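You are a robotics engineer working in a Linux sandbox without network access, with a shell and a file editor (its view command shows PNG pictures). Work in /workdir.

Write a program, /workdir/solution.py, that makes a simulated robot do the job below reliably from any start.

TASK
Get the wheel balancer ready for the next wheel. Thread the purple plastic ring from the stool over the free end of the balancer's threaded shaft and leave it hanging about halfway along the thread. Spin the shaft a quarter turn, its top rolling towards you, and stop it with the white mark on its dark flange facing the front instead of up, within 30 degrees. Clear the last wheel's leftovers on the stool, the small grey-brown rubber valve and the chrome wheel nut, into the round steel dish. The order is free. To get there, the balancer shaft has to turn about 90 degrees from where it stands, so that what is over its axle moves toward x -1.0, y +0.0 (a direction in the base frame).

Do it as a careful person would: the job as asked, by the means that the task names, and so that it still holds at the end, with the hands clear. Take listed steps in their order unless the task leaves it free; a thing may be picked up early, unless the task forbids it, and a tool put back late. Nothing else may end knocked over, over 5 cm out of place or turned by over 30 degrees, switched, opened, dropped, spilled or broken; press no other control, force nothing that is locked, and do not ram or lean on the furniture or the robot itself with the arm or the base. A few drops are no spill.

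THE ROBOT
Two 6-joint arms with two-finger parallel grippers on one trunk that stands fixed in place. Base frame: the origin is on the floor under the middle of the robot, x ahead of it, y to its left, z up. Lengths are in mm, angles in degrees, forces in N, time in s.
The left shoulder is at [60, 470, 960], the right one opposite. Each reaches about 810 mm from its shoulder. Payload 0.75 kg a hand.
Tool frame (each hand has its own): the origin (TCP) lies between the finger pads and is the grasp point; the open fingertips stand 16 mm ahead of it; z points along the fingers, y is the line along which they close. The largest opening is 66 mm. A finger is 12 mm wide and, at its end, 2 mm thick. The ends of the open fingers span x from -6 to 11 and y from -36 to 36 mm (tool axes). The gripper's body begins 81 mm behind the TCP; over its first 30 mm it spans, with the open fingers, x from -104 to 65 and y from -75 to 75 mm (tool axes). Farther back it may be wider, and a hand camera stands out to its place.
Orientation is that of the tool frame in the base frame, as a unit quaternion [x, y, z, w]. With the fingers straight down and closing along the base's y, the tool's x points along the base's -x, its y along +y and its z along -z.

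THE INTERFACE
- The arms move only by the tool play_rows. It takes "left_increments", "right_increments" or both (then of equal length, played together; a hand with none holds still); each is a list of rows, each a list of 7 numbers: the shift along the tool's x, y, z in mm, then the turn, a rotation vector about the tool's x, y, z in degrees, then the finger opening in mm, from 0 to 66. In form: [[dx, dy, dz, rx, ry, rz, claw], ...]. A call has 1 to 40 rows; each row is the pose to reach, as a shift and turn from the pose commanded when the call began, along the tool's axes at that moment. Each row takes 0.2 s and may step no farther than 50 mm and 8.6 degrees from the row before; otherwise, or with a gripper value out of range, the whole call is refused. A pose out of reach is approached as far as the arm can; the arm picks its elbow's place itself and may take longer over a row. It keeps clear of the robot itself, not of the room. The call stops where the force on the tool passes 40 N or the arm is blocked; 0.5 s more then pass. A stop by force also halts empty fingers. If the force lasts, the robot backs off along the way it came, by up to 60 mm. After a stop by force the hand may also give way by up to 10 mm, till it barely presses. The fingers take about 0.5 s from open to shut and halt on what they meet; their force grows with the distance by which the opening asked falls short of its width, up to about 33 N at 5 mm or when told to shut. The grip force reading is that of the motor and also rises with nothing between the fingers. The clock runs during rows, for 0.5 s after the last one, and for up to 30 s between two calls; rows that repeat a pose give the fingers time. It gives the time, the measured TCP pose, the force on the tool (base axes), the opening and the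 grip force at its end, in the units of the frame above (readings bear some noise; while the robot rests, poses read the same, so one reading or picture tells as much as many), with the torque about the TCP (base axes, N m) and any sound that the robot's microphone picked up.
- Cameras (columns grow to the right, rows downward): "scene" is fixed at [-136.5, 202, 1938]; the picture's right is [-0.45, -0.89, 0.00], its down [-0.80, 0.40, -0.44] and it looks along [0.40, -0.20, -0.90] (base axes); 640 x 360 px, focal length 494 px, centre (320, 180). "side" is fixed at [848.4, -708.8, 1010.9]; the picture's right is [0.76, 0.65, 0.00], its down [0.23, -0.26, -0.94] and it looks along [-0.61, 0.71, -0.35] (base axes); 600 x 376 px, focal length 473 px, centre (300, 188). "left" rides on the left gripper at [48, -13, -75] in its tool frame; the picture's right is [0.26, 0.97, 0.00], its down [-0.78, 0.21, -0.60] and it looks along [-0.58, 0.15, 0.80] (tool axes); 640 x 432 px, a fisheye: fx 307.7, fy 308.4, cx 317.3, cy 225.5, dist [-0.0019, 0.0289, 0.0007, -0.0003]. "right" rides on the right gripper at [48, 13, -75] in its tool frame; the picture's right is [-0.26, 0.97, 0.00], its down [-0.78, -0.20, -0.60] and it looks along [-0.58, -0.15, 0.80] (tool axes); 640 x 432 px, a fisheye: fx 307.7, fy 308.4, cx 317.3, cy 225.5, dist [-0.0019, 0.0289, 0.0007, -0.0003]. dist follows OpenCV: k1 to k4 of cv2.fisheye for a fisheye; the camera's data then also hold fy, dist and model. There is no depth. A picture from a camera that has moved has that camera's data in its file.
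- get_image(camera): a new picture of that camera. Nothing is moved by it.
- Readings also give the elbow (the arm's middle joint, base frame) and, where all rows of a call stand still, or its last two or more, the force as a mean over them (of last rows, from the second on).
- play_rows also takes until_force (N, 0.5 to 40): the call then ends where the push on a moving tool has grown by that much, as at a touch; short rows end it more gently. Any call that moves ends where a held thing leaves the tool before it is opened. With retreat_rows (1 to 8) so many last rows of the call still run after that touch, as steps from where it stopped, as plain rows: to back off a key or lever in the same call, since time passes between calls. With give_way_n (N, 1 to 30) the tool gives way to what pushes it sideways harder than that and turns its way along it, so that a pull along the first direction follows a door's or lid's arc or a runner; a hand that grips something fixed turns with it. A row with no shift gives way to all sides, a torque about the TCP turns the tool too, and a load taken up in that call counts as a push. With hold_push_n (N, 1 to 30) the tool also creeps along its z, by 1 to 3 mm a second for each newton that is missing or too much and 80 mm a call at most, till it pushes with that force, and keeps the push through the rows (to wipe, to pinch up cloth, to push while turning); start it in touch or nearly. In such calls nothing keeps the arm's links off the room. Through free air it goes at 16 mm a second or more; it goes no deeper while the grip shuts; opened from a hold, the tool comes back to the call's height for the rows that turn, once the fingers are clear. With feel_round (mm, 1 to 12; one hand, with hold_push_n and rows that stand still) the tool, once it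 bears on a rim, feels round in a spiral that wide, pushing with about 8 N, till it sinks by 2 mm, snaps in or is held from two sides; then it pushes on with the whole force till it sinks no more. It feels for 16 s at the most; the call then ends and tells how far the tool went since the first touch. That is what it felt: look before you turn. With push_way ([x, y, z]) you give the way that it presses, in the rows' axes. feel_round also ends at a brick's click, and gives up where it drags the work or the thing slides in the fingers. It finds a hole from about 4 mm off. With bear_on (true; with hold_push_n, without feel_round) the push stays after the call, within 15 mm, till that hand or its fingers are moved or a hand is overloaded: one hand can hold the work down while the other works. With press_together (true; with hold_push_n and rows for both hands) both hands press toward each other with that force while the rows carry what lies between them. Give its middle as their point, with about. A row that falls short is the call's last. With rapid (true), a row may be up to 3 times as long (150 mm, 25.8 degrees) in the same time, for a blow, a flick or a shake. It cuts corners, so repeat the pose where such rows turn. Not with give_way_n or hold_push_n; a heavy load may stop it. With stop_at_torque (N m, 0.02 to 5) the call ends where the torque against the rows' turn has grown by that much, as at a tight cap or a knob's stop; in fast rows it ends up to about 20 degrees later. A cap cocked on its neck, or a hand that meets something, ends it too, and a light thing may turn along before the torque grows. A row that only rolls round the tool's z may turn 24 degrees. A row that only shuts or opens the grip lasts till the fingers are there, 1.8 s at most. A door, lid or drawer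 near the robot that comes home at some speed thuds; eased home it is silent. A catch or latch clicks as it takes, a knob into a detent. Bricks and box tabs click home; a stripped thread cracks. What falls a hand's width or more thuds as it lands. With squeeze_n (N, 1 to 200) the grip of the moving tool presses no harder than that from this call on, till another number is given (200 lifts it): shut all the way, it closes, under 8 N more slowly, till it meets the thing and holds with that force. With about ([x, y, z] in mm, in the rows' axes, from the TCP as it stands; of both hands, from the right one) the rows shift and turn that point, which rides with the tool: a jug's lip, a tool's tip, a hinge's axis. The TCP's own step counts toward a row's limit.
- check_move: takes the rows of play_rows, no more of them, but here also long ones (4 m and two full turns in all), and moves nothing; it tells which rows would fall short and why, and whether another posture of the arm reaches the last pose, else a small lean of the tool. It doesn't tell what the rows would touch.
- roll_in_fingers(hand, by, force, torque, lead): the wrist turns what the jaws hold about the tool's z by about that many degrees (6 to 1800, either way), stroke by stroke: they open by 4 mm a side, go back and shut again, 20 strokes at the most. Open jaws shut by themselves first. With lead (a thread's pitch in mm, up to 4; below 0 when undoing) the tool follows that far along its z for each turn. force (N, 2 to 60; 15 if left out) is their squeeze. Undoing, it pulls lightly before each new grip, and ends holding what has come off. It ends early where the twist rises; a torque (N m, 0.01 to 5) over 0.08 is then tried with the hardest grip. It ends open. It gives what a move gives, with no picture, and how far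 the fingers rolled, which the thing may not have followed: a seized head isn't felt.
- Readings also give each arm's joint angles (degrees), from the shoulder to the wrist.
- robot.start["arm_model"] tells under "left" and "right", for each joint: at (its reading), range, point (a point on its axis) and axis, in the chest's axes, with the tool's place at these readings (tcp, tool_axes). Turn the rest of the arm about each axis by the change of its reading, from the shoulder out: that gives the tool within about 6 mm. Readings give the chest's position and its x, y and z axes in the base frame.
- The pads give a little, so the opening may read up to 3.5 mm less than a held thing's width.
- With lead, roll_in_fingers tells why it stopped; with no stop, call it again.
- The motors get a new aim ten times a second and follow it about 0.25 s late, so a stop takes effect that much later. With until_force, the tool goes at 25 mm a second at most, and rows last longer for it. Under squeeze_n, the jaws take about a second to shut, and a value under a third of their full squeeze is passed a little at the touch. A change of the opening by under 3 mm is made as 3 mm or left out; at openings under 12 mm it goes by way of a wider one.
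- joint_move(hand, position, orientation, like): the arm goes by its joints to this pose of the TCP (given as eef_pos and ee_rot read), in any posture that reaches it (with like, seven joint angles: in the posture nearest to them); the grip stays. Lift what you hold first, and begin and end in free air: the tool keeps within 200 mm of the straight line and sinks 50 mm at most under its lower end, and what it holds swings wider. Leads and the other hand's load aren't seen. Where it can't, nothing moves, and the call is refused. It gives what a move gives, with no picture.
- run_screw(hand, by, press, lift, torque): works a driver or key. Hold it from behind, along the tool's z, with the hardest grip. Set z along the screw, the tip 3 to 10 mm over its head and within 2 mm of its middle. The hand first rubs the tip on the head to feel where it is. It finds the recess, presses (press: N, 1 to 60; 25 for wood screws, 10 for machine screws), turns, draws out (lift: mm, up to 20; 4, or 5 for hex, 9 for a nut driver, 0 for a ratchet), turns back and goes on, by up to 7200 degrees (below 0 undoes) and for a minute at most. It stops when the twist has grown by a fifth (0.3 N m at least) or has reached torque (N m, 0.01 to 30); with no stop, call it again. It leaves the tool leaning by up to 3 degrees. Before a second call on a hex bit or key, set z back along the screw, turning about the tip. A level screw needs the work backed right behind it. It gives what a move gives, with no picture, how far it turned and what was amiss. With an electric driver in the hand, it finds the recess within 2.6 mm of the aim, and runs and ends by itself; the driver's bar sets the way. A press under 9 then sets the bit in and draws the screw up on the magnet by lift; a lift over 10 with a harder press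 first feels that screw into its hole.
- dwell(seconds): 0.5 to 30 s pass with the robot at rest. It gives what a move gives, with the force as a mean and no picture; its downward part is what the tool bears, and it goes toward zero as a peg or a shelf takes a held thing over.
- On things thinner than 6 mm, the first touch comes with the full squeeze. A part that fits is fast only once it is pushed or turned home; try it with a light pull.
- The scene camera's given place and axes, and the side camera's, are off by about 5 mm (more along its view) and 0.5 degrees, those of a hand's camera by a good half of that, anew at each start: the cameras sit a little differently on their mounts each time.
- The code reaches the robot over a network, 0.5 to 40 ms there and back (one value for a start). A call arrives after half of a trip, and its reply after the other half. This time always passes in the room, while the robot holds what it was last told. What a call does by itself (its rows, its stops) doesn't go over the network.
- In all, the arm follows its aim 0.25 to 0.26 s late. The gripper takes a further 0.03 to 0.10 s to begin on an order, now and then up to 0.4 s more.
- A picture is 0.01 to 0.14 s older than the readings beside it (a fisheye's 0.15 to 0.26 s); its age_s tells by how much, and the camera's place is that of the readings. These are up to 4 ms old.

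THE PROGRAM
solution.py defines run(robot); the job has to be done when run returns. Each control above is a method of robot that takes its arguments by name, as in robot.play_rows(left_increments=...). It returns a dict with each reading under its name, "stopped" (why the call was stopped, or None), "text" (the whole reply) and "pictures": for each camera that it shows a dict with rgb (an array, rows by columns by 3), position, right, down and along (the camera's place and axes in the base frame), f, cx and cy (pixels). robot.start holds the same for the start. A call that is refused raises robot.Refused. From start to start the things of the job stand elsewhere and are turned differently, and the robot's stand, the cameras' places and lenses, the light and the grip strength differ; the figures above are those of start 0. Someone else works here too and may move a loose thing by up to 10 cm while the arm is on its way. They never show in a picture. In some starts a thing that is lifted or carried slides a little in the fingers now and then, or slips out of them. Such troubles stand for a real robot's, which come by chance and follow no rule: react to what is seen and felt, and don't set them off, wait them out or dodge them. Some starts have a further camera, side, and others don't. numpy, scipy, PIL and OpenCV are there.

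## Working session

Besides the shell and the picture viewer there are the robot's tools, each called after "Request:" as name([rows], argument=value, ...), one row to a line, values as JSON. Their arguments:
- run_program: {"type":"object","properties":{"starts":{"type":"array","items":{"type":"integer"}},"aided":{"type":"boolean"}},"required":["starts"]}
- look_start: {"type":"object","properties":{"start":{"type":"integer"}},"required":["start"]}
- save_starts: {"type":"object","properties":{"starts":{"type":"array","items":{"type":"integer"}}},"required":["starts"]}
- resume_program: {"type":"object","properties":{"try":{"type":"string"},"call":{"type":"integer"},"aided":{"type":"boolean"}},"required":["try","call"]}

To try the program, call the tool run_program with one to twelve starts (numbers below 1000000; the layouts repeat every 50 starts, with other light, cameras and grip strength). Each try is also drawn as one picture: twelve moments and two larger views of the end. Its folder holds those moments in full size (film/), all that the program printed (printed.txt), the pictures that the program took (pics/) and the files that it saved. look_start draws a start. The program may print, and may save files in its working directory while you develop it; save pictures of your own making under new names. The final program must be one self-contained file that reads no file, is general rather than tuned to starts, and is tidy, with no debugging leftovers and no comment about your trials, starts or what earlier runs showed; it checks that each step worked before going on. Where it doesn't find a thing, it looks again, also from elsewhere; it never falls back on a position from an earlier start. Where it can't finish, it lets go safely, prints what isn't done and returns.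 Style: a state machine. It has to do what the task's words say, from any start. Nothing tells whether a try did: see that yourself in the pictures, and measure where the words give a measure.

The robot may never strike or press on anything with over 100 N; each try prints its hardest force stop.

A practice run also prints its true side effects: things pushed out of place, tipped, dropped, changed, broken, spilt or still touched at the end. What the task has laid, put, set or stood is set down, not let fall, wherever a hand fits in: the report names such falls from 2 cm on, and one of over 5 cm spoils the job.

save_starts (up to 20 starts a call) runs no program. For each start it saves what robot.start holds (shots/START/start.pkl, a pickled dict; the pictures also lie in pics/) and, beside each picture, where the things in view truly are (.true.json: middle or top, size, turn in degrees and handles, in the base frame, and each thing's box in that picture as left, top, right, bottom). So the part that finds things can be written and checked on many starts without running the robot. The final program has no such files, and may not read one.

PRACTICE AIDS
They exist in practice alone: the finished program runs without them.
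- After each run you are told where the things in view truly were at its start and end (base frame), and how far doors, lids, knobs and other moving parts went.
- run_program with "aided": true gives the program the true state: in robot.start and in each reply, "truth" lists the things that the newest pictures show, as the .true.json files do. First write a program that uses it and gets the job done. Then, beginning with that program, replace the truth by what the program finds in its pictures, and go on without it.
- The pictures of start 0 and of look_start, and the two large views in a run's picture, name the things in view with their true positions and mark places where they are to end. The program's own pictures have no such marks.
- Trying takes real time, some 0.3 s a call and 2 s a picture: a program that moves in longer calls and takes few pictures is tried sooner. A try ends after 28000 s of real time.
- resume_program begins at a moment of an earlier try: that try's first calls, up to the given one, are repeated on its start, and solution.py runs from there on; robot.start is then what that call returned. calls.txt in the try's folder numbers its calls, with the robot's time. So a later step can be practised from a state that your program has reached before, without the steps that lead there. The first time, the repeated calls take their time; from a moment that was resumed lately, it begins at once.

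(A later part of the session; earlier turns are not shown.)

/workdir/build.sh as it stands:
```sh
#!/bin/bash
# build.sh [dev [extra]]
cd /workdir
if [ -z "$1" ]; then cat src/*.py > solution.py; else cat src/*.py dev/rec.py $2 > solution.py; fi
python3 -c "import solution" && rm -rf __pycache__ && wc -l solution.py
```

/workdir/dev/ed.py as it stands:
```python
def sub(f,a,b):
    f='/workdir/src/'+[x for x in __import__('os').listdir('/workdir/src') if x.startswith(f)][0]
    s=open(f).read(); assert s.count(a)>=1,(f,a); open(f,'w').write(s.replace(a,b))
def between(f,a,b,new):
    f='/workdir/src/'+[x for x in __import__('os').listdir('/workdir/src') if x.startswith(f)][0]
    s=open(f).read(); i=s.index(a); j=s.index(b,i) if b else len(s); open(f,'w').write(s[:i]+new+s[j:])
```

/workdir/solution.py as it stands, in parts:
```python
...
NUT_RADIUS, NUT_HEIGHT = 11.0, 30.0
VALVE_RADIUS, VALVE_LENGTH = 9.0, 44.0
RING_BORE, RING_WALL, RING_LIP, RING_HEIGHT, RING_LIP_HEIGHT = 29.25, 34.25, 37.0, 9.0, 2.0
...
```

Request:
run_program(starts=[112,113,114,115,116,117,118,119,144,145,146,147])

```text
start 112: the program ran to its end; ended at 221 s after 138 calls; force stops 0; side effects: none; picture: runs/030_start112/film.png
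truly, at the start (base frame, mm): purple hub ring middle [415.0, -151.0, 640.0], turned 100.0 degrees; balancer shaft thread top [520.0, 240.0, 718.0], turned 0.0 degrees; balancer shaft middle [520.0, 384.0, 700.0], turned to 0.0 degrees (shut 0.0, open 360.0); perished snap-in valve middle [428.0, -234.0, 644.0], turned 108.0 degrees; top dish top [570.0, -105.0, 649.0], turned -83.0 degrees; chrome wheel nut middle [590.0, -202.0, 650.0], turned 25.0 degrees; steel parts dish middle [570.0, -105.0, 660.0], turned -83.0 degrees; balancer hood middle [816.0, 351.0, 844.0], turned to 72.0 degrees (shut 0.0, open 72.0); workshop stool middle [500.0, -150.0, 318.0], turned -90.0 degrees
truly, at the end (base frame, mm): purple hub ring middle [523.0, 226.0, 686.0], turned 178.0 degrees; balancer shaft thread top [520.0, 240.0, 718.0], turned 0.0 degrees; balancer shaft middle [520.0, 384.0, 700.0], turned to 88.2 degrees (shut 0.0, open 360.0); perished snap-in valve middle [577.0, -87.0, 658.0], turned 85.0 degrees; top dish top [570.0, -105.0, 649.0], turned -83.0 degrees; chrome wheel nut middle [559.0, -108.0, 664.0], turned -21.0 degrees
truly, parts that move: balancer shaft turns from 0 (shut) to 360 (open) degrees: 0 at the start, 0 to 88.2 on the way, 88.2 at the end; balancer hood turns from 0 (shut) to 72 (open) degrees: 72 at the start, 72 to 72 on the way, 72 at the end; distance gauge arm slides from 0 (shut) to 190 (open) mm: -0 at the start, -0 to -0 on the way, -0 at the end

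start 113: the program ran to its end; ended at 225 s after 144 calls; force stops 0; side effects: none; picture: runs/030_start113/film.png
truly, at the start (base frame, mm): purple hub ring middle [261.0, -246.0, 640.0], turned -32.0 degrees; balancer shaft thread top [370.0, 90.0, 718.0], turned 0.0 degrees; balancer shaft middle [370.0, 234.0, 700.0], turned to 0.0 degrees (shut 0.0, open 360.0); perished snap-in valve middle [340.0, -356.0, 644.0], turned -179.0 degrees; top dish top [409.0, -238.0, 649.0], turned -77.0 degrees; chrome wheel nut middle [440.0, -371.0, 650.0], turned 22.0 degrees; steel parts dish middle [409.0, -238.0, 660.0], turned -77.0 degrees; workshop stool middle [350.0, -300.0, 318.0], turned -90.0 degrees; balancer hood middle [666.0, 201.0, 844.0], turned to 72.0 degrees (shut 0.0, open 72.0)
truly, at the end (base frame, mm): purple hub ring middle [372.0, 87.0, 686.0], turned -6.0 degrees; balancer shaft thread top [370.0, 90.0, 718.0], turned 0.0 degrees; balancer shaft middle [370.0, 234.0, 700.0], turned to 91.1 degrees (shut 0.0, open 360.0); perished snap-in valve middle [410.0, -223.0, 658.0], turned -177.0 degrees; top dish top [409.0, -238.0, 649.0], turned -77.0 degrees; chrome wheel nut middle [386.0, -250.0, 664.0], turned 33.0 degrees; steel parts dish middle [409.0, -238.0, 660.0], turned -77.0 degrees; balancer hood middle [666.0, 201.0, 844.0], turned to 72.0 degrees (shut 0.0, open 72.0); distance gauge arm middle [408.0, 542.0, 802.0], slid to -0.0 (shut 0.0, open 190.0); workshop stool middle [350.0, -300.0, 318.0], turned -90.0 degrees
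truly, parts that move: balancer shaft turns from 0 (shut) to 360 (open) degrees: 0 at the start, 0 to 91.1 on the way, 91.1 at the end; balancer hood turns from 0 (shut) to 72 (open) degrees: 72 at the start, 72 to 72 on the way, 72 at the end; distance gauge arm slides from 0 (shut) to 190 (open) mm: -0 at the start, -0 to -0 on the way, -0 at the end

start 114: the program ran to its end; ended at 220 s after 135 calls; force stops 0; side effects: none; picture: runs/030_start114/film.png
truly, at the start (base frame, mm): purple hub ring middle [283.0, -281.0, 640.0], turned 64.0 degrees; balancer shaft thread top [420.0, 140.0, 718.0], turned 0.0 degrees; balancer shaft middle [420.0, 284.0, 700.0], turned to 0.0 degrees (shut 0.0, open 360.0); perished snap-in valve middle [373.0, -371.0, 644.0], turned 25.0 degrees; top dish top [463.0, -183.0, 649.0], turned 94.0 degrees; chrome wheel nut middle [353.0, -284.0, 650.0], turned 69.0 degrees; steel parts dish middle [463.0, -183.0, 660.0], turned 94.0 degrees; workshop stool middle [400.0, -250.0, 318.0], turned -90.0 degrees
truly, at the end (base frame, mm): purple hub ring middle [424.0, 132.0, 686.0], turned -1.0 degrees; balancer shaft thread top [420.0, 140.0, 718.0], turned 0.0 degrees; balancer shaft middle [420.0, 284.0, 700.0], turned to 92.0 degrees (shut 0.0, open 360.0); perished snap-in valve middle [472.0, -199.0, 658.0], turned 24.0 degrees; top dish top [463.0, -183.0, 649.0], turned 94.0 degrees; chrome wheel nut middle [437.0, -184.0, 664.0], turned 31.0 degrees; steel parts dish middle [463.0, -183.0, 660.0], turned 94.0 degrees; balancer hood middle [716.0, 251.0, 844.0], turned to 72.0 degrees (shut 0.0, open 72.0); workshop stool middle [400.0, -250.0, 318.0], turned -90.0 degrees
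truly, parts that move: balancer shaft turns from 0 (shut) to 360 (open) degrees: 0 at the start, 0 to 92 on the way, 92 at the end; balancer hood turns from 0 (shut) to 72 (open) degrees: 72 at the start, 72 to 72 on the way, 72 at the end; distance gauge arm slides from 0 (shut) to 190 (open) mm: -0 at the start, -0 to -0 on the way, -0 at the end

start 115: the program ran to its end; ended at 226 s after 141 calls; force stops 0; side effects: none; picture: runs/030_start115/film.png
truly, at the start (base frame, mm): purple hub ring middle [300.0, -175.0, 640.0], turned -84.0 degrees; balancer shaft thread top [420.0, 140.0, 718.0], turned 0.0 degrees; balancer shaft middle [420.0, 284.0, 700.0], turned to 0.0 degrees (shut 0.0, open 360.0); perished snap-in valve middle [381.0, -341.0, 644.0], turned 130.0 degrees; top dish top [460.0, -232.0, 649.0], turned 89.0 degrees; chrome wheel nut middle [295.0, -291.0, 650.0], turned -85.0 degrees; steel parts dish middle [460.0, -232.0, 660.0], turned 89.0 degrees; balancer hood middle [716.0, 251.0, 844.0], turned to 72.0 degrees (shut 0.0, open 72.0)
truly, at the end (base frame, mm): purple hub ring middle [424.0, 137.0, 686.0], turned -3.0 degrees; balancer shaft thread top [420.0, 140.0, 718.0], turned 0.0 degrees; balancer shaft middle [420.0, 284.0, 700.0], turned to 91.9 degrees (shut 0.0, open 360.0); perished snap-in valve middle [472.0, -224.0, 658.0], turned 131.0 degrees; top dish top [460.0, -232.0, 649.0], turned 89.0 degrees; chrome wheel nut middle [436.0, -234.0, 664.0], turned -86.0 degrees; steel parts dish middle [460.0, -232.0, 660.0], turned 89.0 degrees; balancer hood middle [716.0, 251.0, 844.0], turned to 72.0 degrees (shut 0.0, open 72.0); workshop stool middle [400.0, -250.0, 318.0], turned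 -90.0 degrees
truly, parts that move: balancer shaft turns from 0 (shut) to 360 (open) degrees: 0 at the start, 0 to 91.9 on the way, 91.9 at the end; balancer hood turns from 0 (shut) to 72 (open) degrees: 72 at the start, 72 to 72 on the way, 72 at the end; distance gauge arm slides from 0 (shut) to 190 (open) mm: -0 at the start, -0 to -0 on the way, -0 at the end

start 116: the program ran to its end; ended at 225 s after 142 calls; force stops 0; side effects: none; picture: runs/030_start116/film.png
truly, at the start (base frame, mm): purple hub ring middle [330.0, -113.0, 640.0], turned -167.0 degrees; balancer shaft thread top [420.0, 190.0, 718.0], turned 0.0 degrees; balancer shaft middle [420.0, 334.0, 700.0], turned to 0.0 degrees (shut 0.0, open 360.0); perished snap-in valve middle [418.0, -319.0, 644.0], turned -79.0 degrees; top dish top [476.0, -155.0, 649.0], turned 86.0 degrees; chrome wheel nut middle [349.0, -204.0, 650.0], turned -53.0 degrees; steel parts dish middle [476.0, -155.0, 660.0], turned 86.0 degrees
truly, at the end (base frame, mm): purple hub ring middle [424.0, 190.0, 686.0], turned -180.0 degrees; balancer shaft thread top [420.0, 190.0, 718.0], turned 0.0 degrees; balancer shaft middle [420.0, 334.0, 700.0], turned to 92.0 degrees (shut 0.0, open 360.0); perished snap-in valve middle [492.0, -151.0, 658.0], turned -58.0 degrees; top dish top [476.0, -156.0, 649.0], turned 88.0 degrees; chrome wheel nut middle [453.0, -161.0, 664.0], turned -111.0 degrees; steel parts dish middle [476.0, -156.0, 660.0], turned 88.0 degrees; balancer hood middle [716.0, 301.0, 844.0], turned to 72.0 degrees (shut 0.0, open 72.0)
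truly, parts that move: balancer shaft turns from 0 (shut) to 360 (open) degrees: 0 at the start, 0 to 92 on the way, 92 at the end; balancer hood turns from 0 (shut) to 72 (open) degrees: 72 at the start, 72 to 72 on the way, 72 at the end; distance gauge arm slides from 0 (shut) to 190 (open) mm: -0 at the start, -0 to -0 on the way, -0 at the end

start 117: the program ran to its end; ended at 278 s after 179 calls; force stops 0; side effects: none; picture: runs/030_start117/film.png
truly, at the start (base frame, mm): purple hub ring middle [285.0, -321.0, 640.0], turned -176.0 degrees; balancer shaft thread top [420.0, 90.0, 718.0], turned 0.0 degrees; balancer shaft middle [420.0, 234.0, 700.0], turned to 0.0 degrees (shut 0.0, open 360.0); perished snap-in valve middle [319.0, -408.0, 644.0], turned 110.0 degrees; top dish top [481.0, -248.0, 649.0], turned -6.0 degrees; chrome wheel nut middle [386.0, -302.0, 650.0], turned 73.0 degrees; steel parts dish middle [481.0, -248.0, 660.0], turned -6.0 degrees; workshop stool middle [400.0, -300.0, 318.0], turned -90.0 degrees
truly, at the end (base frame, mm): purple hub ring middle [423.0, 97.0, 686.0], turned -178.0 degrees; balancer shaft thread top [420.0, 90.0, 718.0], turned 0.0 degrees; balancer shaft middle [420.0, 234.0, 700.0], turned to 89.2 degrees (shut 0.0, open 360.0); perished snap-in valve middle [466.0, -255.0, 658.0], turned 112.0 degrees; top dish top [481.0, -248.0, 649.0], turned -7.0 degrees; chrome wheel nut middle [496.0, -239.0, 664.0], turned 76.0 degrees; steel parts dish middle [481.0, -248.0, 660.0], turned -7.0 degrees; distance gauge arm middle [457.0, 542.0, 802.0], slid to -0.0 (shut 0.0, open 190.0); balancer hood middle [716.0, 201.0, 844.0], turned to 72.0 degrees (shut 0.0,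 open 72.0); workshop stool middle [400.0, -300.0, 318.0], turned -90.0 degrees
truly, parts that move: balancer shaft turns from 0 (shut) to 360 (open) degrees: 0 at the start, 0 to 89.2 on the way, 89.2 at the end; distance gauge arm slides from 0 (shut) to 190 (open) mm: -0 at the start, -0 to -0 on the way, -0 at the end; balancer hood turns from 0 (shut) to 72 (open) degrees: 72 at the start, 72 to 72 on the way, 72 at the end
Setback in PICK: the ring is no longer where it was seen
Setback in PICK: stopped in row 5 (right hand): the held thing left the tool; the commanded pose is now the measured one

start 118: the program ran to its end; ended at 227 s after 146 calls; force stops 0; side effects: none; picture: runs/030_start118/film.png
truly, at the start (base frame, mm): purple hub ring middle [320.0, -248.0, 640.0], turned 83.0 degrees; balancer shaft thread top [420.0, 90.0, 718.0], turned 0.0 degrees; balancer shaft middle [420.0, 234.0, 700.0], turned to 0.0 degrees (shut 0.0, open 360.0); perished snap-in valve middle [333.0, -338.0, 644.0], turned 47.0 degrees; top dish top [475.0, -256.0, 649.0], turned -25.0 degrees; chrome wheel nut middle [462.0, -379.0, 650.0], turned 138.0 degrees; steel parts dish middle [475.0, -256.0, 660.0], turned -25.0 degrees; balancer hood middle [716.0, 201.0, 844.0], turned to 72.0 degrees (shut 0.0, open 72.0); workshop stool middle [400.0, -300.0, 318.0], turned -90.0 degrees
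truly, at the end (base frame, mm): purple hub ring middle [423.0, 96.0, 686.0], turned 178.0 degrees; balancer shaft thread top [420.0, 90.0, 718.0], turned 0.0 degrees; balancer shaft middle [420.0, 234.0, 700.0], turned to 90.2 degrees (shut 0.0, open 360.0); perished snap-in valve middle [488.0, -271.0, 658.0], turned 47.0 degrees; top dish top [475.0, -256.0, 649.0], turned -25.0 degrees; chrome wheel nut middle [458.0, -247.0, 664.0], turned 113.0 degrees; steel parts dish middle [475.0, -256.0, 660.0], turned -25.0 degrees; balancer hood middle [716.0, 201.0, 844.0], turned to 72.0 degrees (shut 0.0, open 72.0); workshop stool middle [400.0, -300.0, 318.0], turned -90.0 degrees
truly, parts that move: balancer shaft turns from 0 (shut) to 360 (open) degrees: 0 at the start, 0 to 90.2 on the way, 90.2 at the end; balancer hood turns from 0 (shut) to 72 (open) degrees: 72 at the start, 72 to 72 on the way, 72 at the end; distance gauge arm slides from 0 (shut) to 190 (open) mm: -0 at the start, -0 to -0 on the way, -0 at the end

start 119: the program ran to its end; ended at 224 s after 140 calls; force stops 0; side effects: none; picture: runs/030_start119/film.png
truly, at the start (base frame, mm): purple hub ring middle [333.0, -96.0, 640.0], turned 6.0 degrees; balancer shaft thread top [420.0, 190.0, 718.0], turned 0.0 degrees; balancer shaft middle [420.0, 334.0, 700.0], turned to 0.0 degrees (shut 0.0, open 360.0); perished snap-in valve middle [353.0, -188.0, 644.0], turned -179.0 degrees; top dish top [498.0, -203.0, 649.0], turned 87.0 degrees; chrome wheel nut middle [308.0, -225.0, 650.0], turned 96.0 degrees; steel parts dish middle [498.0, -203.0, 660.0], turned 87.0 degrees; workshop stool middle [400.0, -200.0, 318.0], turned -90.0 degrees; balancer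 hood middle [716.0, 301.0, 844.0], turned to 72.0 degrees (shut 0.0, open 72.0)
truly, at the end (base frame, mm): purple hub ring middle [422.0, 191.0, 686.0], turned 1.0 degrees; balancer shaft thread top [420.0, 190.0, 718.0], turned 0.0 degrees; balancer shaft middle [420.0, 334.0, 700.0], turned to 89.4 degrees (shut 0.0, open 360.0); perished snap-in valve middle [496.0, -185.0, 658.0], turned 179.0 degrees; top dish top [498.0, -203.0, 649.0], turned 87.0 degrees; chrome wheel nut middle [521.0, -203.0, 664.0], turned 80.0 degrees; steel parts dish middle [498.0, -203.0, 660.0], turned 87.0 degrees; balancer hood middle [716.0, 301.0, 844.0], turned to 72.0 degrees (shut 0.0, open 72.0)
truly, parts that move: balancer shaft turns from 0 (shut) to 360 (open) degrees: 0 at the start, 0 to 89.4 on the way, 89.4 at the end; balancer hood turns from 0 (shut) to 72 (open) degrees: 72 at the start, 72 to 72 on the way, 72 at the end; distance gauge arm slides from 0 (shut) to 190 (open) mm: -0 at the start, -0 to -0 on the way, -0 at the end

start 144: the program ran to its end; ended at 233 s after 146 calls; force stops 0; side effects: none; picture: runs/030_start144/film.png
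truly, at the start (base frame, mm): purple hub ring middle [337.0, -186.0, 640.0], turned 18.0 degrees; balancer shaft thread top [470.0, 190.0, 718.0], turned 0.0 degrees; balancer shaft middle [470.0, 334.0, 700.0], turned to 0.0 degrees (shut 0.0, open 360.0); perished snap-in valve middle [414.0, -245.0, 644.0], turned 172.0 degrees; top dish top [543.0, -200.0, 649.0], turned 162.0 degrees; chrome wheel nut middle [329.0, -272.0, 650.0], turned 108.0 degrees; steel parts dish middle [543.0, -200.0, 660.0], turned 162.0 degrees; balancer hood middle [766.0, 301.0, 844.0], turned to 72.0 degrees (shut 0.0, open 72.0)
truly, at the end (base frame, mm): purple hub ring middle [470.0, 194.0, 687.0], turned 5.0 degrees; balancer shaft thread top [470.0, 190.0, 718.0], turned 0.0 degrees; balancer shaft middle [470.0, 334.0, 700.0], turned to 90.1 degrees (shut 0.0, open 360.0); perished snap-in valve middle [544.0, -219.0, 658.0], turned 176.0 degrees; top dish top [543.0, -200.0, 649.0], turned 162.0 degrees; chrome wheel nut middle [565.0, -183.0, 664.0], turned 96.0 degrees; steel parts dish middle [543.0, -200.0, 660.0], turned 162.0 degrees
truly, parts that move: balancer shaft turns from 0 (shut) to 360 (open) degrees: 0 at the start, 0 to 90.1 on the way, 90.1 at the end; balancer hood turns from 0 (shut) to 72 (open) degrees: 72 at the start, 72 to 72 on the way, 72 at the end; distance gauge arm slides from 0 (shut) to 190 (open) mm: -0 at the start, -0 to -0 on the way, -0 at the end

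start 145: the program ran to its end; ended at 249 s after 154 calls; force stops 0; side effects: none; picture: runs/030_start145/film.png
truly, at the start (base frame, mm): purple hub ring middle [338.0, -195.0, 640.0], turned 172.0 degrees; balancer shaft thread top [420.0, 140.0, 718.0], turned 0.0 degrees; balancer shaft middle [420.0, 284.0, 700.0], turned to 0.0 degrees (shut 0.0, open 360.0); perished snap-in valve middle [374.0, -315.0, 644.0], turned 92.0 degrees; top dish top [482.0, -292.0, 649.0], turned -179.0 degrees; chrome wheel nut middle [291.0, -302.0, 650.0], turned 61.0 degrees; steel parts dish middle [482.0, -292.0, 660.0], turned -179.0 degrees; balancer hood middle [716.0, 251.0, 844.0], turned to 72.0 degrees (shut 0.0, open 72.0); workshop stool middle [400.0, -250.0, 318.0], turned -90.0 degrees
truly, at the end (base frame, mm): purple hub ring middle [424.0, 141.0, 686.0], turned 9.0 degrees; balancer shaft thread top [420.0, 140.0, 718.0], turned 0.0 degrees; balancer shaft middle [420.0, 284.0, 700.0], turned to 93.3 degrees (shut 0.0, open 360.0); perished snap-in valve middle [463.0, -293.0, 658.0], turned 92.0 degrees; top dish top [482.0, -292.0, 649.0], turned -179.0 degrees; chrome wheel nut middle [502.0, -291.0, 664.0], turned 54.0 degrees; steel parts dish middle [482.0, -292.0, 660.0], turned -179.0 degrees; balancer hood middle [716.0, 251.0, 844.0], turned to 72.0 degrees (shut 0.0, open 72.0); workshop stool middle [400.0, -250.0, 318.0], turned -90.0 degrees; distance gauge arm middle [457.0, 592.0, 802.0], slid to -0.0 (shut 0.0, open 190.0)
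truly, parts that move: balancer shaft turns from 0 (shut) to 360 (open) degrees: 0 at the start, 0 to 93.3 on the way, 93.3 at the end; balancer hood turns from 0 (shut) to 72 (open) degrees: 72 at the start, 72 to 72 on the way, 72 at the end; distance gauge arm slides from 0 (shut) to 190 (open) mm: -0 at the start, -0 to -0 on the way, -0 at the end
Setback in PICK: the ring is no longer where it was seen

start 146: the program ran to its end; ended at 224 s after 143 calls; force stops 0; side effects: none; picture: runs/030_start146/film.png
truly, at the start (base frame, mm): purple hub ring middle [298.0, -188.0, 640.0], turned 74.0 degrees; balancer shaft thread top [420.0, 140.0, 718.0], turned 0.0 degrees; balancer shaft middle [420.0, 284.0, 700.0], turned to 0.0 degrees (shut 0.0, open 360.0); perished snap-in valve middle [424.0, -367.0, 644.0], turned 8.0 degrees; top dish top [457.0, -213.0, 649.0], turned -79.0 degrees; chrome wheel nut middle [359.0, -367.0, 650.0], turned -13.0 degrees; steel parts dish middle [457.0, -213.0, 660.0], turned -79.0 degrees; balancer hood middle [716.0, 251.0, 844.0], turned to 72.0 degrees (shut 0.0, open 72.0)
truly, at the end (base frame, mm): purple hub ring middle [422.0, 135.0, 687.0], turned 177.0 degrees; balancer shaft thread top [420.0, 140.0, 718.0], turned 0.0 degrees; balancer shaft middle [420.0, 284.0, 700.0], turned to 91.5 degrees (shut 0.0, open 360.0); perished snap-in valve middle [462.0, -196.0, 658.0], turned -5.0 degrees; top dish top [457.0, -213.0, 649.0], turned -79.0 degrees; chrome wheel nut middle [436.0, -212.0, 664.0], turned -32.0 degrees; steel parts dish middle [457.0, -213.0, 660.0], turned -79.0 degrees; balancer hood middle [716.0, 251.0, 844.0], turned to 72.0 degrees (shut 0.0,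 open 72.0); workshop stool middle [400.0, -250.0, 318.0], turned -90.0 degrees; distance gauge arm middle [458.0, 592.0, 802.0], slid to -0.0 (shut 0.0, open 190.0)
truly, parts that move: balancer shaft turns from 0 (shut) to 360 (open) degrees: 0 at the start, 0 to 91.5 on the way, 91.5 at the end; balancer hood turns from 0 (shut) to 72 (open) degrees: 72 at the start, 72 to 72 on the way, 72 at the end; distance gauge arm slides from 0 (shut) to 190 (open) mm: -0 at the start, -0 to -0 on the way, -0 at the end

start 147: the program ran to its end; ended at 233 s after 148 calls; force stops 0; side effects: none; picture: runs/030_start147/film.png
truly, at the start (base frame, mm): purple hub ring middle [304.0, -197.0, 640.0], turned 105.0 degrees; balancer shaft thread top [420.0, 140.0, 718.0], turned 0.0 degrees; balancer shaft middle [420.0, 284.0, 700.0], turned to 0.0 degrees (shut 0.0, open 360.0); perished snap-in valve middle [320.0, -342.0, 644.0], turned -41.0 degrees; top dish top [487.0, -260.0, 649.0], turned 1.0 degrees; chrome wheel nut middle [399.0, -366.0, 650.0], turned 66.0 degrees; steel parts dish middle [487.0, -260.0, 660.0], turned 1.0 degrees
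truly, at the end (base frame, mm): purple hub ring middle [424.0, 132.0, 686.0], turned 175.0 degrees; balancer shaft thread top [420.0, 140.0, 718.0], turned 0.0 degrees; balancer shaft middle [420.0, 284.0, 700.0], turned to 92.7 degrees (shut 0.0, open 360.0); perished snap-in valve middle [495.0, -248.0, 658.0], turned -40.0 degrees; top dish top [487.0, -260.0, 649.0], turned 1.0 degrees; chrome wheel nut middle [467.0, -273.0, 664.0], turned 93.0 degrees; steel parts dish middle [487.0, -260.0, 660.0], turned 1.0 degrees; balancer hood middle [716.0, 251.0, 844.0], turned to 72.0 degrees (shut 0.0, open 72.0); workshop stool middle [400.0, -250.0, 318.0], turned -90.0 degrees
truly, parts that move: balancer shaft turns from 0 (shut) to 360 (open) degrees: 0 at the start, 0 to 92.7 on the way, 92.7 at the end; balancer hood turns from 0 (shut) to 72 (open) degrees: 72 at the start, 72 to 72 on the way, 72 at the end; distance gauge arm slides from 0 (shut) to 190 (open) mm: -0 at the start, -0 to -0 on the way, -0 at the end
Setback in PICK: the wheel nut is no longer where it was seen
```

```bash
cd /workdir && python3 - <<'EOF'
import sys; sys.path.insert(0,'dev')
from ed import *
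sub('a','VALVE_RADIUS, VALVE_LENGTH = 9.0, 44.0','VALVE_RADIUS = 9.0')
EOF
./build.sh && md5sum solution.py
```

```text
1688 solution.py
5650912bd22615a1fc117e5831cb0387  solution.py
```

View /workdir/runs/030_start117/film.png

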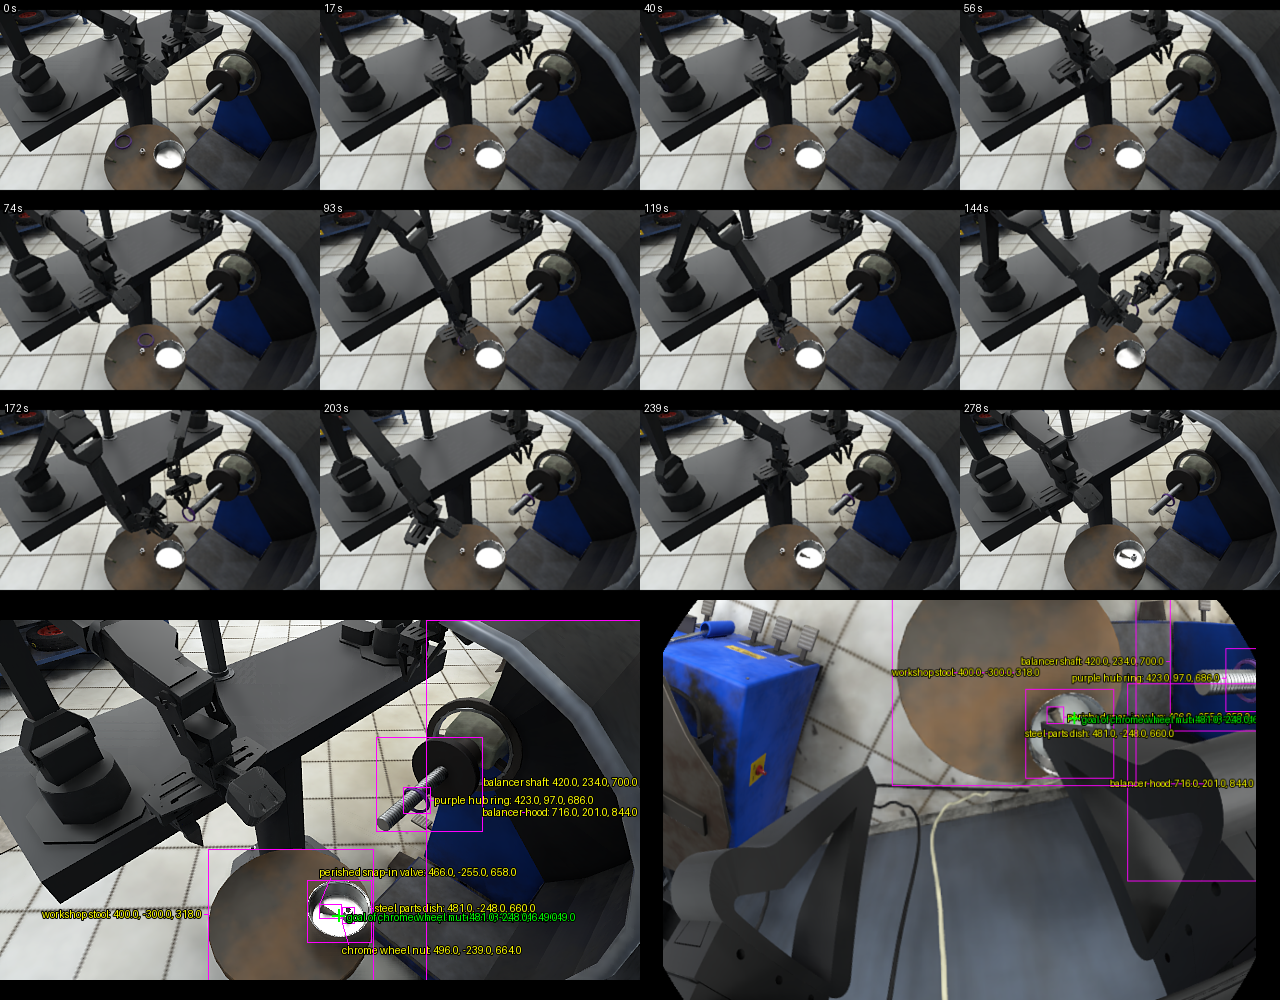

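Request:
run_program(starts=[148,149,150,151,152,153,154,155,156,157,158,159])

```text
start 148: the program ran to its end; ended at 281 s after 204 calls; force stops 0; side effects: top dish was pushed out of place; picture: runs/031_start148/film.png
truly, at the start (base frame, mm): purple hub ring middle [328.0, -209.0, 640.0], turned -7.0 degrees; balancer shaft thread top [420.0, 140.0, 718.0], turned 0.0 degrees; balancer shaft middle [420.0, 284.0, 700.0], turned to 0.0 degrees (shut 0.0, open 360.0); perished snap-in valve middle [436.0, -358.0, 644.0], turned -145.0 degrees; top dish top [463.0, -185.0, 649.0], turned 179.0 degrees; chrome wheel nut middle [297.0, -307.0, 650.0], turned 65.0 degrees; steel parts dish middle [463.0, -185.0, 660.0], turned 179.0 degrees; balancer hood middle [716.0, 251.0, 844.0], turned to 72.0 degrees (shut 0.0, open 72.0); workshop stool middle [400.0, -250.0, 318.0], turned -90.0 degrees
truly, at the end (base frame, mm): purple hub ring middle [424.0, 144.0, 686.0], turned 4.0 degrees; balancer shaft thread top [420.0, 140.0, 718.0], turned 0.0 degrees; balancer shaft middle [420.0, 284.0, 700.0], turned to 93.5 degrees (shut 0.0, open 360.0); perished snap-in valve middle [520.0, -173.0, 658.0], turned -157.0 degrees; top dish top [520.0, -156.0, 649.0], turned 166.0 degrees; chrome wheel nut middle [343.0, -142.0, 650.0], turned -24.0 degrees; steel parts dish middle [520.0, -156.0, 660.0], turned 166.0 degrees; balancer hood middle [716.0, 251.0, 844.0], turned to 72.0 degrees (shut 0.0, open 72.0); workshop stool middle [400.0, -250.0, 318.0], turned -90.0 degrees; distance gauge arm middle [457.0, 592.0, 802.0], slid to -0.0 (shut 0.0, open 190.0)
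truly, parts that move: balancer shaft turns from 0 (shut) to 360 (open) degrees: 0 at the start, 0 to 93.5 on the way, 93.5 at the end; balancer hood turns from 0 (shut) to 72 (open) degrees: 72 at the start, 72 to 72 on the way, 72 at the end; distance gauge arm slides from 0 (shut) to 190 (open) mm: -0 at the start, -0 to -0 on the way, -0 at the end
Setback in SET_DOWN: the dish is no longer where it was seen
Setback in SURVEY_STOOL: the wheel nut is not in sight
Setback in SURVEY_STOOL: the wheel nut is not in sight
Setback in SURVEY_STOOL: the wheel nut is not in sight
Setback in SURVEY_STOOL: the wheel nut is not in sight
Not done: the wheel nut is not in the dish.

start 149: the program ran to its end; ended at 221 s after 140 calls; force stops 0; side effects: none; picture: runs/031_start149/film.png
truly, at the start (base frame, mm): purple hub ring middle [354.0, -138.0, 640.0], turned 109.0 degrees; balancer shaft thread top [470.0, 190.0, 718.0], turned 0.0 degrees; balancer shaft middle [470.0, 334.0, 700.0], turned to 0.0 degrees (shut 0.0, open 360.0); perished snap-in valve middle [490.0, -273.0, 644.0], turned 86.0 degrees; top dish top [524.0, -168.0, 649.0], turned 66.0 degrees; chrome wheel nut middle [362.0, -272.0, 650.0], turned -136.0 degrees; steel parts dish middle [524.0, -168.0, 660.0], turned 66.0 degrees; workshop stool middle [450.0, -200.0, 318.0], turned -90.0 degrees; balancer hood middle [766.0, 301.0, 844.0], turned to 72.0 degrees (shut 0.0, open 72.0)
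truly, at the end (base frame, mm): purple hub ring middle [473.0, 188.0, 686.0], turned 176.0 degrees; balancer shaft thread top [470.0, 190.0, 718.0], turned 0.0 degrees; balancer shaft middle [470.0, 334.0, 700.0], turned to 87.1 degrees (shut 0.0, open 360.0); perished snap-in valve middle [538.0, -167.0, 658.0], turned 87.0 degrees; top dish top [524.0, -168.0, 649.0], turned 66.0 degrees; chrome wheel nut middle [503.0, -179.0, 664.0], turned -150.0 degrees; steel parts dish middle [524.0, -168.0, 660.0], turned 66.0 degrees
truly, parts that move: balancer shaft turns from 0 (shut) to 360 (open) degrees: 0 at the start, 0 to 87.1 on the way, 87.1 at the end; balancer hood turns from 0 (shut) to 72 (open) degrees: 72 at the start, 72 to 72 on the way, 72 at the end; distance gauge arm slides from 0 (shut) to 190 (open) mm: -0 at the start, -0 to -0 on the way, -0 at the end

start 150: the program ran to its end; ended at 225 s after 142 calls; force stops 0; side effects: none; picture: runs/031_start150/film.png
truly, at the start (base frame, mm): purple hub ring middle [322.0, -241.0, 640.0], turned 135.0 degrees; balancer shaft thread top [420.0, 90.0, 718.0], turned 0.0 degrees; balancer shaft middle [420.0, 234.0, 700.0], turned to 0.0 degrees (shut 0.0, open 360.0); perished snap-in valve middle [495.0, -376.0, 644.0], turned -169.0 degrees; top dish top [472.0, -252.0, 649.0], turned -7.0 degrees; chrome wheel nut middle [447.0, -377.0, 650.0], turned -44.0 degrees; steel parts dish middle [472.0, -252.0, 660.0], turned -7.0 degrees; workshop stool middle [400.0, -300.0, 318.0], turned -90.0 degrees; balancer hood middle [716.0, 201.0, 844.0], turned to 72.0 degrees (shut 0.0, open 72.0)
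truly, at the end (base frame, mm): purple hub ring middle [421.0, 82.0, 686.0], turned 176.0 degrees; balancer shaft thread top [420.0, 90.0, 718.0], turned 0.0 degrees; balancer shaft middle [420.0, 234.0, 700.0], turned to 92.6 degrees (shut 0.0, open 360.0); perished snap-in valve middle [469.0, -233.0, 658.0], turned -174.0 degrees; top dish top [472.0, -252.0, 649.0], turned -7.0 degrees; chrome wheel nut middle [493.0, -254.0, 664.0], turned -63.0 degrees; steel parts dish middle [472.0, -252.0, 660.0], turned -7.0 degrees; balancer hood middle [716.0, 201.0, 844.0], turned to 72.0 degrees (shut 0.0, open 72.0); workshop stool middle [400.0, -300.0, 318.0], turned -90.0 degrees
truly, parts that move: balancer shaft turns from 0 (shut) to 360 (open) degrees: 0 at the start, -0.1 to 92.6 on the way, 92.6 at the end; balancer hood turns from 0 (shut) to 72 (open) degrees: 72 at the start, 72 to 72 on the way, 72 at the end; distance gauge arm slides from 0 (shut) to 190 (open) mm: -0 at the start, -0 to -0 on the way, -0 at the end

start 151: the program ran to its end; ended at 250 s after 155 calls; force stops 0; side effects: none; picture: runs/031_start151/film.png
truly, at the start (base frame, mm): purple hub ring middle [332.0, -222.0, 640.0], turned -27.0 degrees; balancer shaft thread top [420.0, 90.0, 718.0], turned 0.0 degrees; balancer shaft middle [420.0, 234.0, 700.0], turned to 0.0 degrees (shut 0.0, open 360.0); perished snap-in valve middle [276.0, -334.0, 644.0], turned -11.0 degrees; top dish top [466.0, -274.0, 649.0], turned -163.0 degrees; chrome wheel nut middle [322.0, -320.0, 650.0], turned -129.0 degrees; steel parts dish middle [466.0, -274.0, 660.0], turned -163.0 degrees; balancer hood middle [716.0, 201.0, 844.0], turned to 72.0 degrees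 (shut 0.0, open 72.0)
truly, at the end (base frame, mm): purple hub ring middle [417.0, 88.0, 686.0], turned 2.0 degrees; balancer shaft thread top [420.0, 90.0, 718.0], turned 0.0 degrees; balancer shaft middle [420.0, 234.0, 700.0], turned to 93.6 degrees (shut 0.0, open 360.0); perished snap-in valve middle [440.0, -282.0, 656.0], turned -85.0 degrees; top dish top [465.0, -274.0, 649.0], turned -163.0 degrees; chrome wheel nut middle [468.0, -267.0, 664.0], turned -131.0 degrees; steel parts dish middle [465.0, -274.0, 660.0], turned -163.0 degrees; distance gauge arm middle [457.0, 542.0, 802.0], slid to -0.0 (shut 0.0, open 190.0); balancer hood middle [716.0, 201.0, 844.0], turned to 72.0 degrees (shut 0.0, open 72.0); workshop stool middle [399.0, -300.0, 318.0], turned -90.0 degrees
truly, parts that move: balancer shaft turns from 0 (shut) to 360 (open) degrees: 0 at the start, 0 to 93.6 on the way, 93.6 at the end; balancer hood turns from 0 (shut) to 72 (open) degrees: 72 at the start, 72 to 72 on the way, 72 at the end; distance gauge arm slides from 0 (shut) to 190 (open) mm: -0 at the start, -0 to -0 on the way, -0 at the end
Setback in PICK: the valve is not between the fingers

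start 152: the program ran to its end; ended at 228 s after 143 calls; force stops 0; side effects: none; picture: runs/031_start152/film.png
truly, at the start (base frame, mm): purple hub ring middle [299.0, -239.0, 640.0], turned -82.0 degrees; balancer shaft thread top [370.0, 90.0, 718.0], turned 0.0 degrees; balancer shaft middle [370.0, 234.0, 700.0], turned to 0.0 degrees (shut 0.0, open 360.0); perished snap-in valve middle [257.0, -333.0, 644.0], turned -116.0 degrees; top dish top [415.0, -231.0, 649.0], turned -92.0 degrees; chrome wheel nut middle [418.0, -325.0, 650.0], turned 94.0 degrees; steel parts dish middle [415.0, -231.0, 660.0], turned -92.0 degrees; workshop stool middle [350.0, -300.0, 318.0], turned -90.0 degrees; balancer hood middle [666.0, 201.0, 844.0], turned to 72.0 degrees (shut 0.0, open 72.0)
truly, at the end (base frame, mm): purple hub ring middle [375.0, 97.0, 686.0], turned 2.0 degrees; balancer shaft thread top [370.0, 90.0, 718.0], turned 0.0 degrees; balancer shaft middle [370.0, 234.0, 700.0], turned to 94.2 degrees (shut 0.0, open 360.0); perished snap-in valve middle [392.0, -221.0, 658.0], turned -115.0 degrees; top dish top [415.0, -231.0, 649.0], turned -92.0 degrees; chrome wheel nut middle [424.0, -246.0, 664.0], turned 131.0 degrees; steel parts dish middle [415.0, -231.0, 660.0], turned -92.0 degrees; balancer hood middle [666.0, 201.0, 844.0], turned to 72.0 degrees (shut 0.0, open 72.0); workshop stool middle [350.0, -300.0, 318.0], turned -90.0 degrees
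truly, parts that move: balancer shaft turns from 0 (shut) to 360 (open) degrees: 0 at the start, 0 to 94.2 on the way, 94.2 at the end; balancer hood turns from 0 (shut) to 72 (open) degrees: 72 at the start, 72 to 72 on the way, 72 at the end; distance gauge arm slides from 0 (shut) to 190 (open) mm: -0 at the start, -0 to -0 on the way, -0 at the end

start 153: the program ran to its end; ended at 226 s after 142 calls; force stops 0; side effects: none; picture: runs/031_start153/film.png
truly, at the start (base frame, mm): purple hub ring middle [330.0, -212.0, 640.0], turned -145.0 degrees; balancer shaft thread top [470.0, 190.0, 718.0], turned 0.0 degrees; balancer shaft middle [470.0, 334.0, 700.0], turned to 0.0 degrees (shut 0.0, open 360.0); perished snap-in valve middle [430.0, -294.0, 644.0], turned -177.0 degrees; top dish top [473.0, -167.0, 649.0], turned 72.0 degrees; chrome wheel nut middle [369.0, -309.0, 650.0], turned -119.0 degrees; steel parts dish middle [473.0, -167.0, 660.0], turned 72.0 degrees
truly, at the end (base frame, mm): purple hub ring middle [470.0, 182.0, 687.0], turned -170.0 degrees; balancer shaft thread top [470.0, 190.0, 718.0], turned 0.0 degrees; balancer shaft middle [470.0, 334.0, 700.0], turned to 90.8 degrees (shut 0.0, open 360.0); perished snap-in valve middle [471.0, -184.0, 658.0], turned -178.0 degrees; top dish top [473.0, -167.0, 649.0], turned 72.0 degrees; chrome wheel nut middle [490.0, -155.0, 664.0], turned -119.0 degrees; steel parts dish middle [473.0, -167.0, 660.0], turned 72.0 degrees
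truly, parts that move: balancer shaft turns from 0 (shut) to 360 (open) degrees: 0 at the start, 0 to 90.8 on the way, 90.8 at the end; balancer hood turns from 0 (shut) to 72 (open) degrees: 72 at the start, 72 to 72 on the way, 72 at the end; distance gauge arm slides from 0 (shut) to 190 (open) mm: -0 at the start, -0 to -0 on the way, -0 at the end; wheel balancer main switch turns from 0 (shut) to 90 (open) degrees: 90 at the start, 90 to 90 on the way, 90 at the end

start 154: the program ran to its end; ended at 240 s after 148 calls; force stops 0; side effects: none; picture: runs/031_start154/film.png
truly, at the start (base frame, mm): purple hub ring middle [318.0, -184.0, 640.0], turned -113.0 degrees; balancer shaft thread top [420.0, 140.0, 718.0], turned 0.0 degrees; balancer shaft middle [420.0, 284.0, 700.0], turned to 0.0 degrees (shut 0.0, open 360.0); perished snap-in valve middle [317.0, -273.0, 644.0], turned 55.0 degrees; top dish top [447.0, -243.0, 649.0], turned 90.0 degrees; chrome wheel nut middle [397.0, -350.0, 650.0], turned 61.0 degrees; steel parts dish middle [447.0, -243.0, 660.0], turned 90.0 degrees; workshop stool middle [400.0, -250.0, 318.0], turned -90.0 degrees
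truly, at the end (base frame, mm): purple hub ring middle [423.0, 129.0, 686.0], turned -179.0 degrees; balancer shaft thread top [420.0, 140.0, 718.0], turned 0.0 degrees; balancer shaft middle [420.0, 284.0, 700.0], turned to 88.1 degrees (shut 0.0, open 360.0); perished snap-in valve middle [459.0, -251.0, 658.0], turned 53.0 degrees; top dish top [447.0, -243.0, 649.0], turned 90.0 degrees; chrome wheel nut middle [426.0, -253.0, 664.0], turned 59.0 degrees; steel parts dish middle [447.0, -243.0, 660.0], turned 90.0 degrees; balancer hood middle [716.0, 251.0, 844.0], turned to 72.0 degrees (shut 0.0, open 72.0); distance gauge arm middle [457.0, 592.0, 802.0], slid to -0.0 (shut 0.0, open 190.0); workshop stool middle [400.0, -250.0, 318.0], turned -90.0 degrees
truly, parts that move: balancer shaft turns from 0 (shut) to 360 (open) degrees: 0 at the start, 0 to 88.1 on the way, 88.1 at the end; balancer hood turns from 0 (shut) to 72 (open) degrees: 72 at the start, 72 to 72 on the way, 72 at the end; distance gauge arm slides from 0 (shut) to 190 (open) mm: -0 at the start, -0 to -0 on the way, -0 at the end; wheel balancer main switch turns from 0 (shut) to 90 (open) degrees: 90 at the start, 90 to 90 on the way, 90 at the end

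start 155: the program ran to its end; ended at 212 s after 133 calls; force stops 0; side effects: none; picture: runs/031_start155/film.png
truly, at the start (base frame, mm): purple hub ring middle [380.0, -179.0, 640.0], turned -120.0 degrees; balancer shaft thread top [470.0, 140.0, 718.0], turned 0.0 degrees; balancer shaft middle [470.0, 284.0, 700.0], turned to 0.0 degrees (shut 0.0, open 360.0); perished snap-in valve middle [413.0, -368.0, 644.0], turned 5.0 degrees; top dish top [527.0, -198.0, 649.0], turned -96.0 degrees; chrome wheel nut middle [501.0, -339.0, 650.0], turned 157.0 degrees; steel parts dish middle [527.0, -198.0, 660.0], turned -96.0 degrees
truly, at the end (base frame, mm): purple hub ring middle [472.0, 144.0, 686.0], turned -175.0 degrees; balancer shaft thread top [470.0, 140.0, 718.0], turned 0.0 degrees; balancer shaft middle [470.0, 284.0, 700.0], turned to 91.3 degrees (shut 0.0, open 360.0); perished snap-in valve middle [524.0, -179.0, 658.0], turned 5.0 degrees; top dish top [527.0, -198.0, 649.0], turned -96.0 degrees; chrome wheel nut middle [547.0, -196.0, 664.0], turned 138.0 degrees; steel parts dish middle [527.0, -198.0, 660.0], turned -96.0 degrees; workshop stool middle [450.0, -250.0, 318.0], turned -90.0 degrees
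truly, parts that move: balancer shaft turns from 0 (shut) to 360 (open) degrees: 0 at the start, 0 to 91.3 on the way, 91.3 at the end; balancer hood turns from 0 (shut) to 72 (open) degrees: 72 at the start, 72 to 72 on the way, 72 at the end; distance gauge arm slides from 0 (shut) to 190 (open) mm: -0 at the start, -0 to -0 on the way, -0 at the end

start 156: the program ran to its end; ended at 221 s after 135 calls; force stops 0; side effects: none; picture: runs/031_start156/film.png
truly, at the start (base frame, mm): purple hub ring middle [368.0, -375.0, 640.0], turned 67.0 degrees; balancer shaft thread top [420.0, 90.0, 718.0], turned 0.0 degrees; balancer shaft middle [420.0, 234.0, 700.0], turned to 0.0 degrees (shut 0.0, open 360.0); perished snap-in valve middle [286.0, -387.0, 644.0], turned -64.0 degrees; top dish top [457.0, -245.0, 649.0], turned 93.0 degrees; chrome wheel nut middle [446.0, -379.0, 650.0], turned 71.0 degrees; steel parts dish middle [457.0, -245.0, 660.0], turned 93.0 degrees; balancer hood middle [716.0, 201.0, 844.0], turned to 72.0 degrees (shut 0.0, open 72.0); workshop stool middle [400.0, -300.0, 318.0], turned -90.0 degrees
truly, at the end (base frame, mm): purple hub ring middle [416.0, 90.0, 686.0], turned 3.0 degrees; balancer shaft thread top [420.0, 90.0, 718.0], turned 0.0 degrees; balancer shaft middle [420.0, 234.0, 700.0], turned to 89.5 degrees (shut 0.0, open 360.0); perished snap-in valve middle [438.0, -253.0, 658.0], turned -64.0 degrees; top dish top [457.0, -245.0, 649.0], turned 93.0 degrees; chrome wheel nut middle [468.0, -239.0, 664.0], turned 77.0 degrees; steel parts dish middle [457.0, -245.0, 660.0], turned 93.0 degrees; balancer hood middle [716.0, 201.0, 844.0], turned to 72.0 degrees (shut 0.0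, open 72.0); workshop stool middle [400.0, -300.0, 318.0], turned -90.0 degrees
truly, parts that move: balancer shaft turns from 0 (shut) to 360 (open) degrees: 0 at the start, -0.1 to 89.5 on the way, 89.5 at the end; balancer hood turns from 0 (shut) to 72 (open) degrees: 72 at the start, 72 to 72 on the way, 72 at the end; distance gauge arm slides from 0 (shut) to 190 (open) mm: -0 at the start, -0 to -0 on the way, -0 at the end

start 157: the program ran to its end; ended at 219 s after 136 calls; force stops 0; side effects: none; picture: runs/031_start157/film.png
truly, at the start (base frame, mm): purple hub ring middle [289.0, -303.0, 640.0], turned 76.0 degrees; balancer shaft thread top [420.0, 140.0, 718.0], turned 0.0 degrees; balancer shaft middle [420.0, 284.0, 700.0], turned to 0.0 degrees (shut 0.0, open 360.0); perished snap-in valve middle [375.0, -332.0, 644.0], turned -159.0 degrees; top dish top [470.0, -201.0, 649.0], turned 113.0 degrees; chrome wheel nut middle [471.0, -359.0, 650.0], turned 112.0 degrees; steel parts dish middle [470.0, -201.0, 660.0], turned 113.0 degrees; workshop stool middle [400.0, -250.0, 318.0], turned -90.0 degrees
truly, at the end (base frame, mm): purple hub ring middle [422.0, 148.0, 686.0], turned -5.0 degrees; balancer shaft thread top [420.0, 140.0, 718.0], turned 0.0 degrees; balancer shaft middle [420.0, 284.0, 700.0], turned to 90.8 degrees (shut 0.0, open 360.0); perished snap-in valve middle [457.0, -187.0, 658.0], turned -160.0 degrees; top dish top [470.0, -201.0, 649.0], turned 113.0 degrees; chrome wheel nut middle [483.0, -201.0, 664.0], turned 93.0 degrees; steel parts dish middle [470.0, -201.0, 660.0], turned 113.0 degrees; balancer hood middle [716.0, 251.0, 844.0], turned to 72.0 degrees (shut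 0.0, open 72.0); workshop stool middle [400.0, -250.0, 318.0], turned -90.0 degrees
truly, parts that move: balancer shaft turns from 0 (shut) to 360 (open) degrees: 0 at the start, 0 to 90.8 on the way, 90.8 at the end; balancer hood turns from 0 (shut) to 72 (open) degrees: 72 at the start, 72 to 72 on the way, 72 at the end; distance gauge arm slides from 0 (shut) to 190 (open) mm: -0 at the start, -0 to -0 on the way, -0 at the end

start 158: the program ran to its end; ended at 220 s after 143 calls; force stops 0; side effects: none; picture: runs/031_start158/film.png
truly, at the start (base frame, mm): purple hub ring middle [330.0, -247.0, 640.0], turned 86.0 degrees; balancer shaft thread top [420.0, 90.0, 718.0], turned 0.0 degrees; balancer shaft middle [420.0, 234.0, 700.0], turned to 0.0 degrees (shut 0.0, open 360.0); perished snap-in valve middle [288.0, -356.0, 644.0], turned -171.0 degrees; top dish top [465.0, -291.0, 649.0], turned -173.0 degrees; chrome wheel nut middle [490.0, -387.0, 650.0], turned -136.0 degrees; steel parts dish middle [465.0, -291.0, 660.0], turned -173.0 degrees; workshop stool middle [400.0, -300.0, 318.0], turned -90.0 degrees
truly, at the end (base frame, mm): purple hub ring middle [421.0, 95.0, 686.0], turned 178.0 degrees; balancer shaft thread top [420.0, 90.0, 718.0], turned 0.0 degrees; balancer shaft middle [420.0, 234.0, 700.0], turned to 91.2 degrees (shut 0.0, open 360.0); perished snap-in valve middle [456.0, -274.0, 658.0], turned -171.0 degrees; top dish top [465.0, -291.0, 649.0], turned -173.0 degrees; chrome wheel nut middle [472.0, -308.0, 664.0], turned -128.0 degrees; steel parts dish middle [465.0, -291.0, 660.0], turned -173.0 degrees; distance gauge arm middle [457.0, 542.0, 802.0], slid to -0.0 (shut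 0.0, open 190.0); clip-on wheel weight middle [555.0, 537.0, 939.0], turned -87.0 degrees; balancer hood middle [716.0, 201.0, 844.0], turned to 72.0 degrees (shut 0.0, open 72.0); clip-on wheel weight middle [579.0, 538.0, 939.0], turned -87.0 degrees; workshop stool middle [400.0, -300.0, 318.0], turned -90.0 degrees; clip-on wheel weight middle [602.0, 537.0, 939.0], turned -88.0 degrees
truly, parts that move: balancer shaft turns from 0 (shut) to 360 (open) degrees: 0 at the start, 0 to 91.2 on the way, 91.2 at the end; balancer hood turns from 0 (shut) to 72 (open) degrees: 72 at the start, 72 to 72 on the way, 72 at the end; distance gauge arm slides from 0 (shut) to 190 (open) mm: -0 at the start, -0 to -0 on the way, -0 at the end; wheel balancer main switch turns from 0 (shut) to 90 (open) degrees: 90 at the start, 90 to 90 on the way, 90 at the end

start 159: the program ran to its end; ended at 220 s after 136 calls; force stops 0; side effects: none; picture: runs/031_start159/film.png
truly, at the start (base frame, mm): purple hub ring middle [308.0, -213.0, 640.0], turned -97.0 degrees; balancer shaft thread top [420.0, 140.0, 718.0], turned 0.0 degrees; balancer shaft middle [420.0, 284.0, 700.0], turned to 0.0 degrees (shut 0.0, open 360.0); perished snap-in valve middle [342.0, -348.0, 644.0], turned -124.0 degrees; top dish top [475.0, -211.0, 649.0], turned -64.0 degrees; chrome wheel nut middle [523.0, -335.0, 650.0], turned -167.0 degrees; steel parts dish middle [475.0, -211.0, 660.0], turned -64.0 degrees; workshop stool middle [400.0, -250.0, 318.0], turned -90.0 degrees; balancer hood middle [716.0, 251.0, 844.0], turned to 72.0 degrees (shut 0.0, open 72.0)
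truly, at the end (base frame, mm): purple hub ring middle [425.0, 143.0, 686.0], turned 0.0 degrees; balancer shaft thread top [420.0, 140.0, 718.0], turned 0.0 degrees; balancer shaft middle [420.0, 284.0, 700.0], turned to 95.3 degrees (shut 0.0, open 360.0); perished snap-in valve middle [487.0, -221.0, 658.0], turned -124.0 degrees; top dish top [475.0, -211.0, 649.0], turned -64.0 degrees; chrome wheel nut middle [488.0, -194.0, 664.0], turned -104.0 degrees; steel parts dish middle [475.0, -211.0, 660.0], turned -64.0 degrees; balancer hood middle [716.0, 251.0, 844.0], turned to 72.0 degrees (shut 0.0, open 72.0); workshop stool middle [400.0, -250.0, 318.0], turned -90.0 degrees; distance gauge arm middle [457.0, 592.0, 802.0], slid to -0.0 (shut 0.0, open 190.0)
truly, parts that move: balancer shaft turns from 0 (shut) to 360 (open) degrees: 0 at the start, 0 to 95.3 on the way, 95.3 at the end; balancer hood turns from 0 (shut) to 72 (open) degrees: 72 at the start, 72 to 72 on the way, 72 at the end; distance gauge arm slides from 0 (shut) to 190 (open) mm: -0 at the start, -0 to -0 on the way, -0 at the end
```

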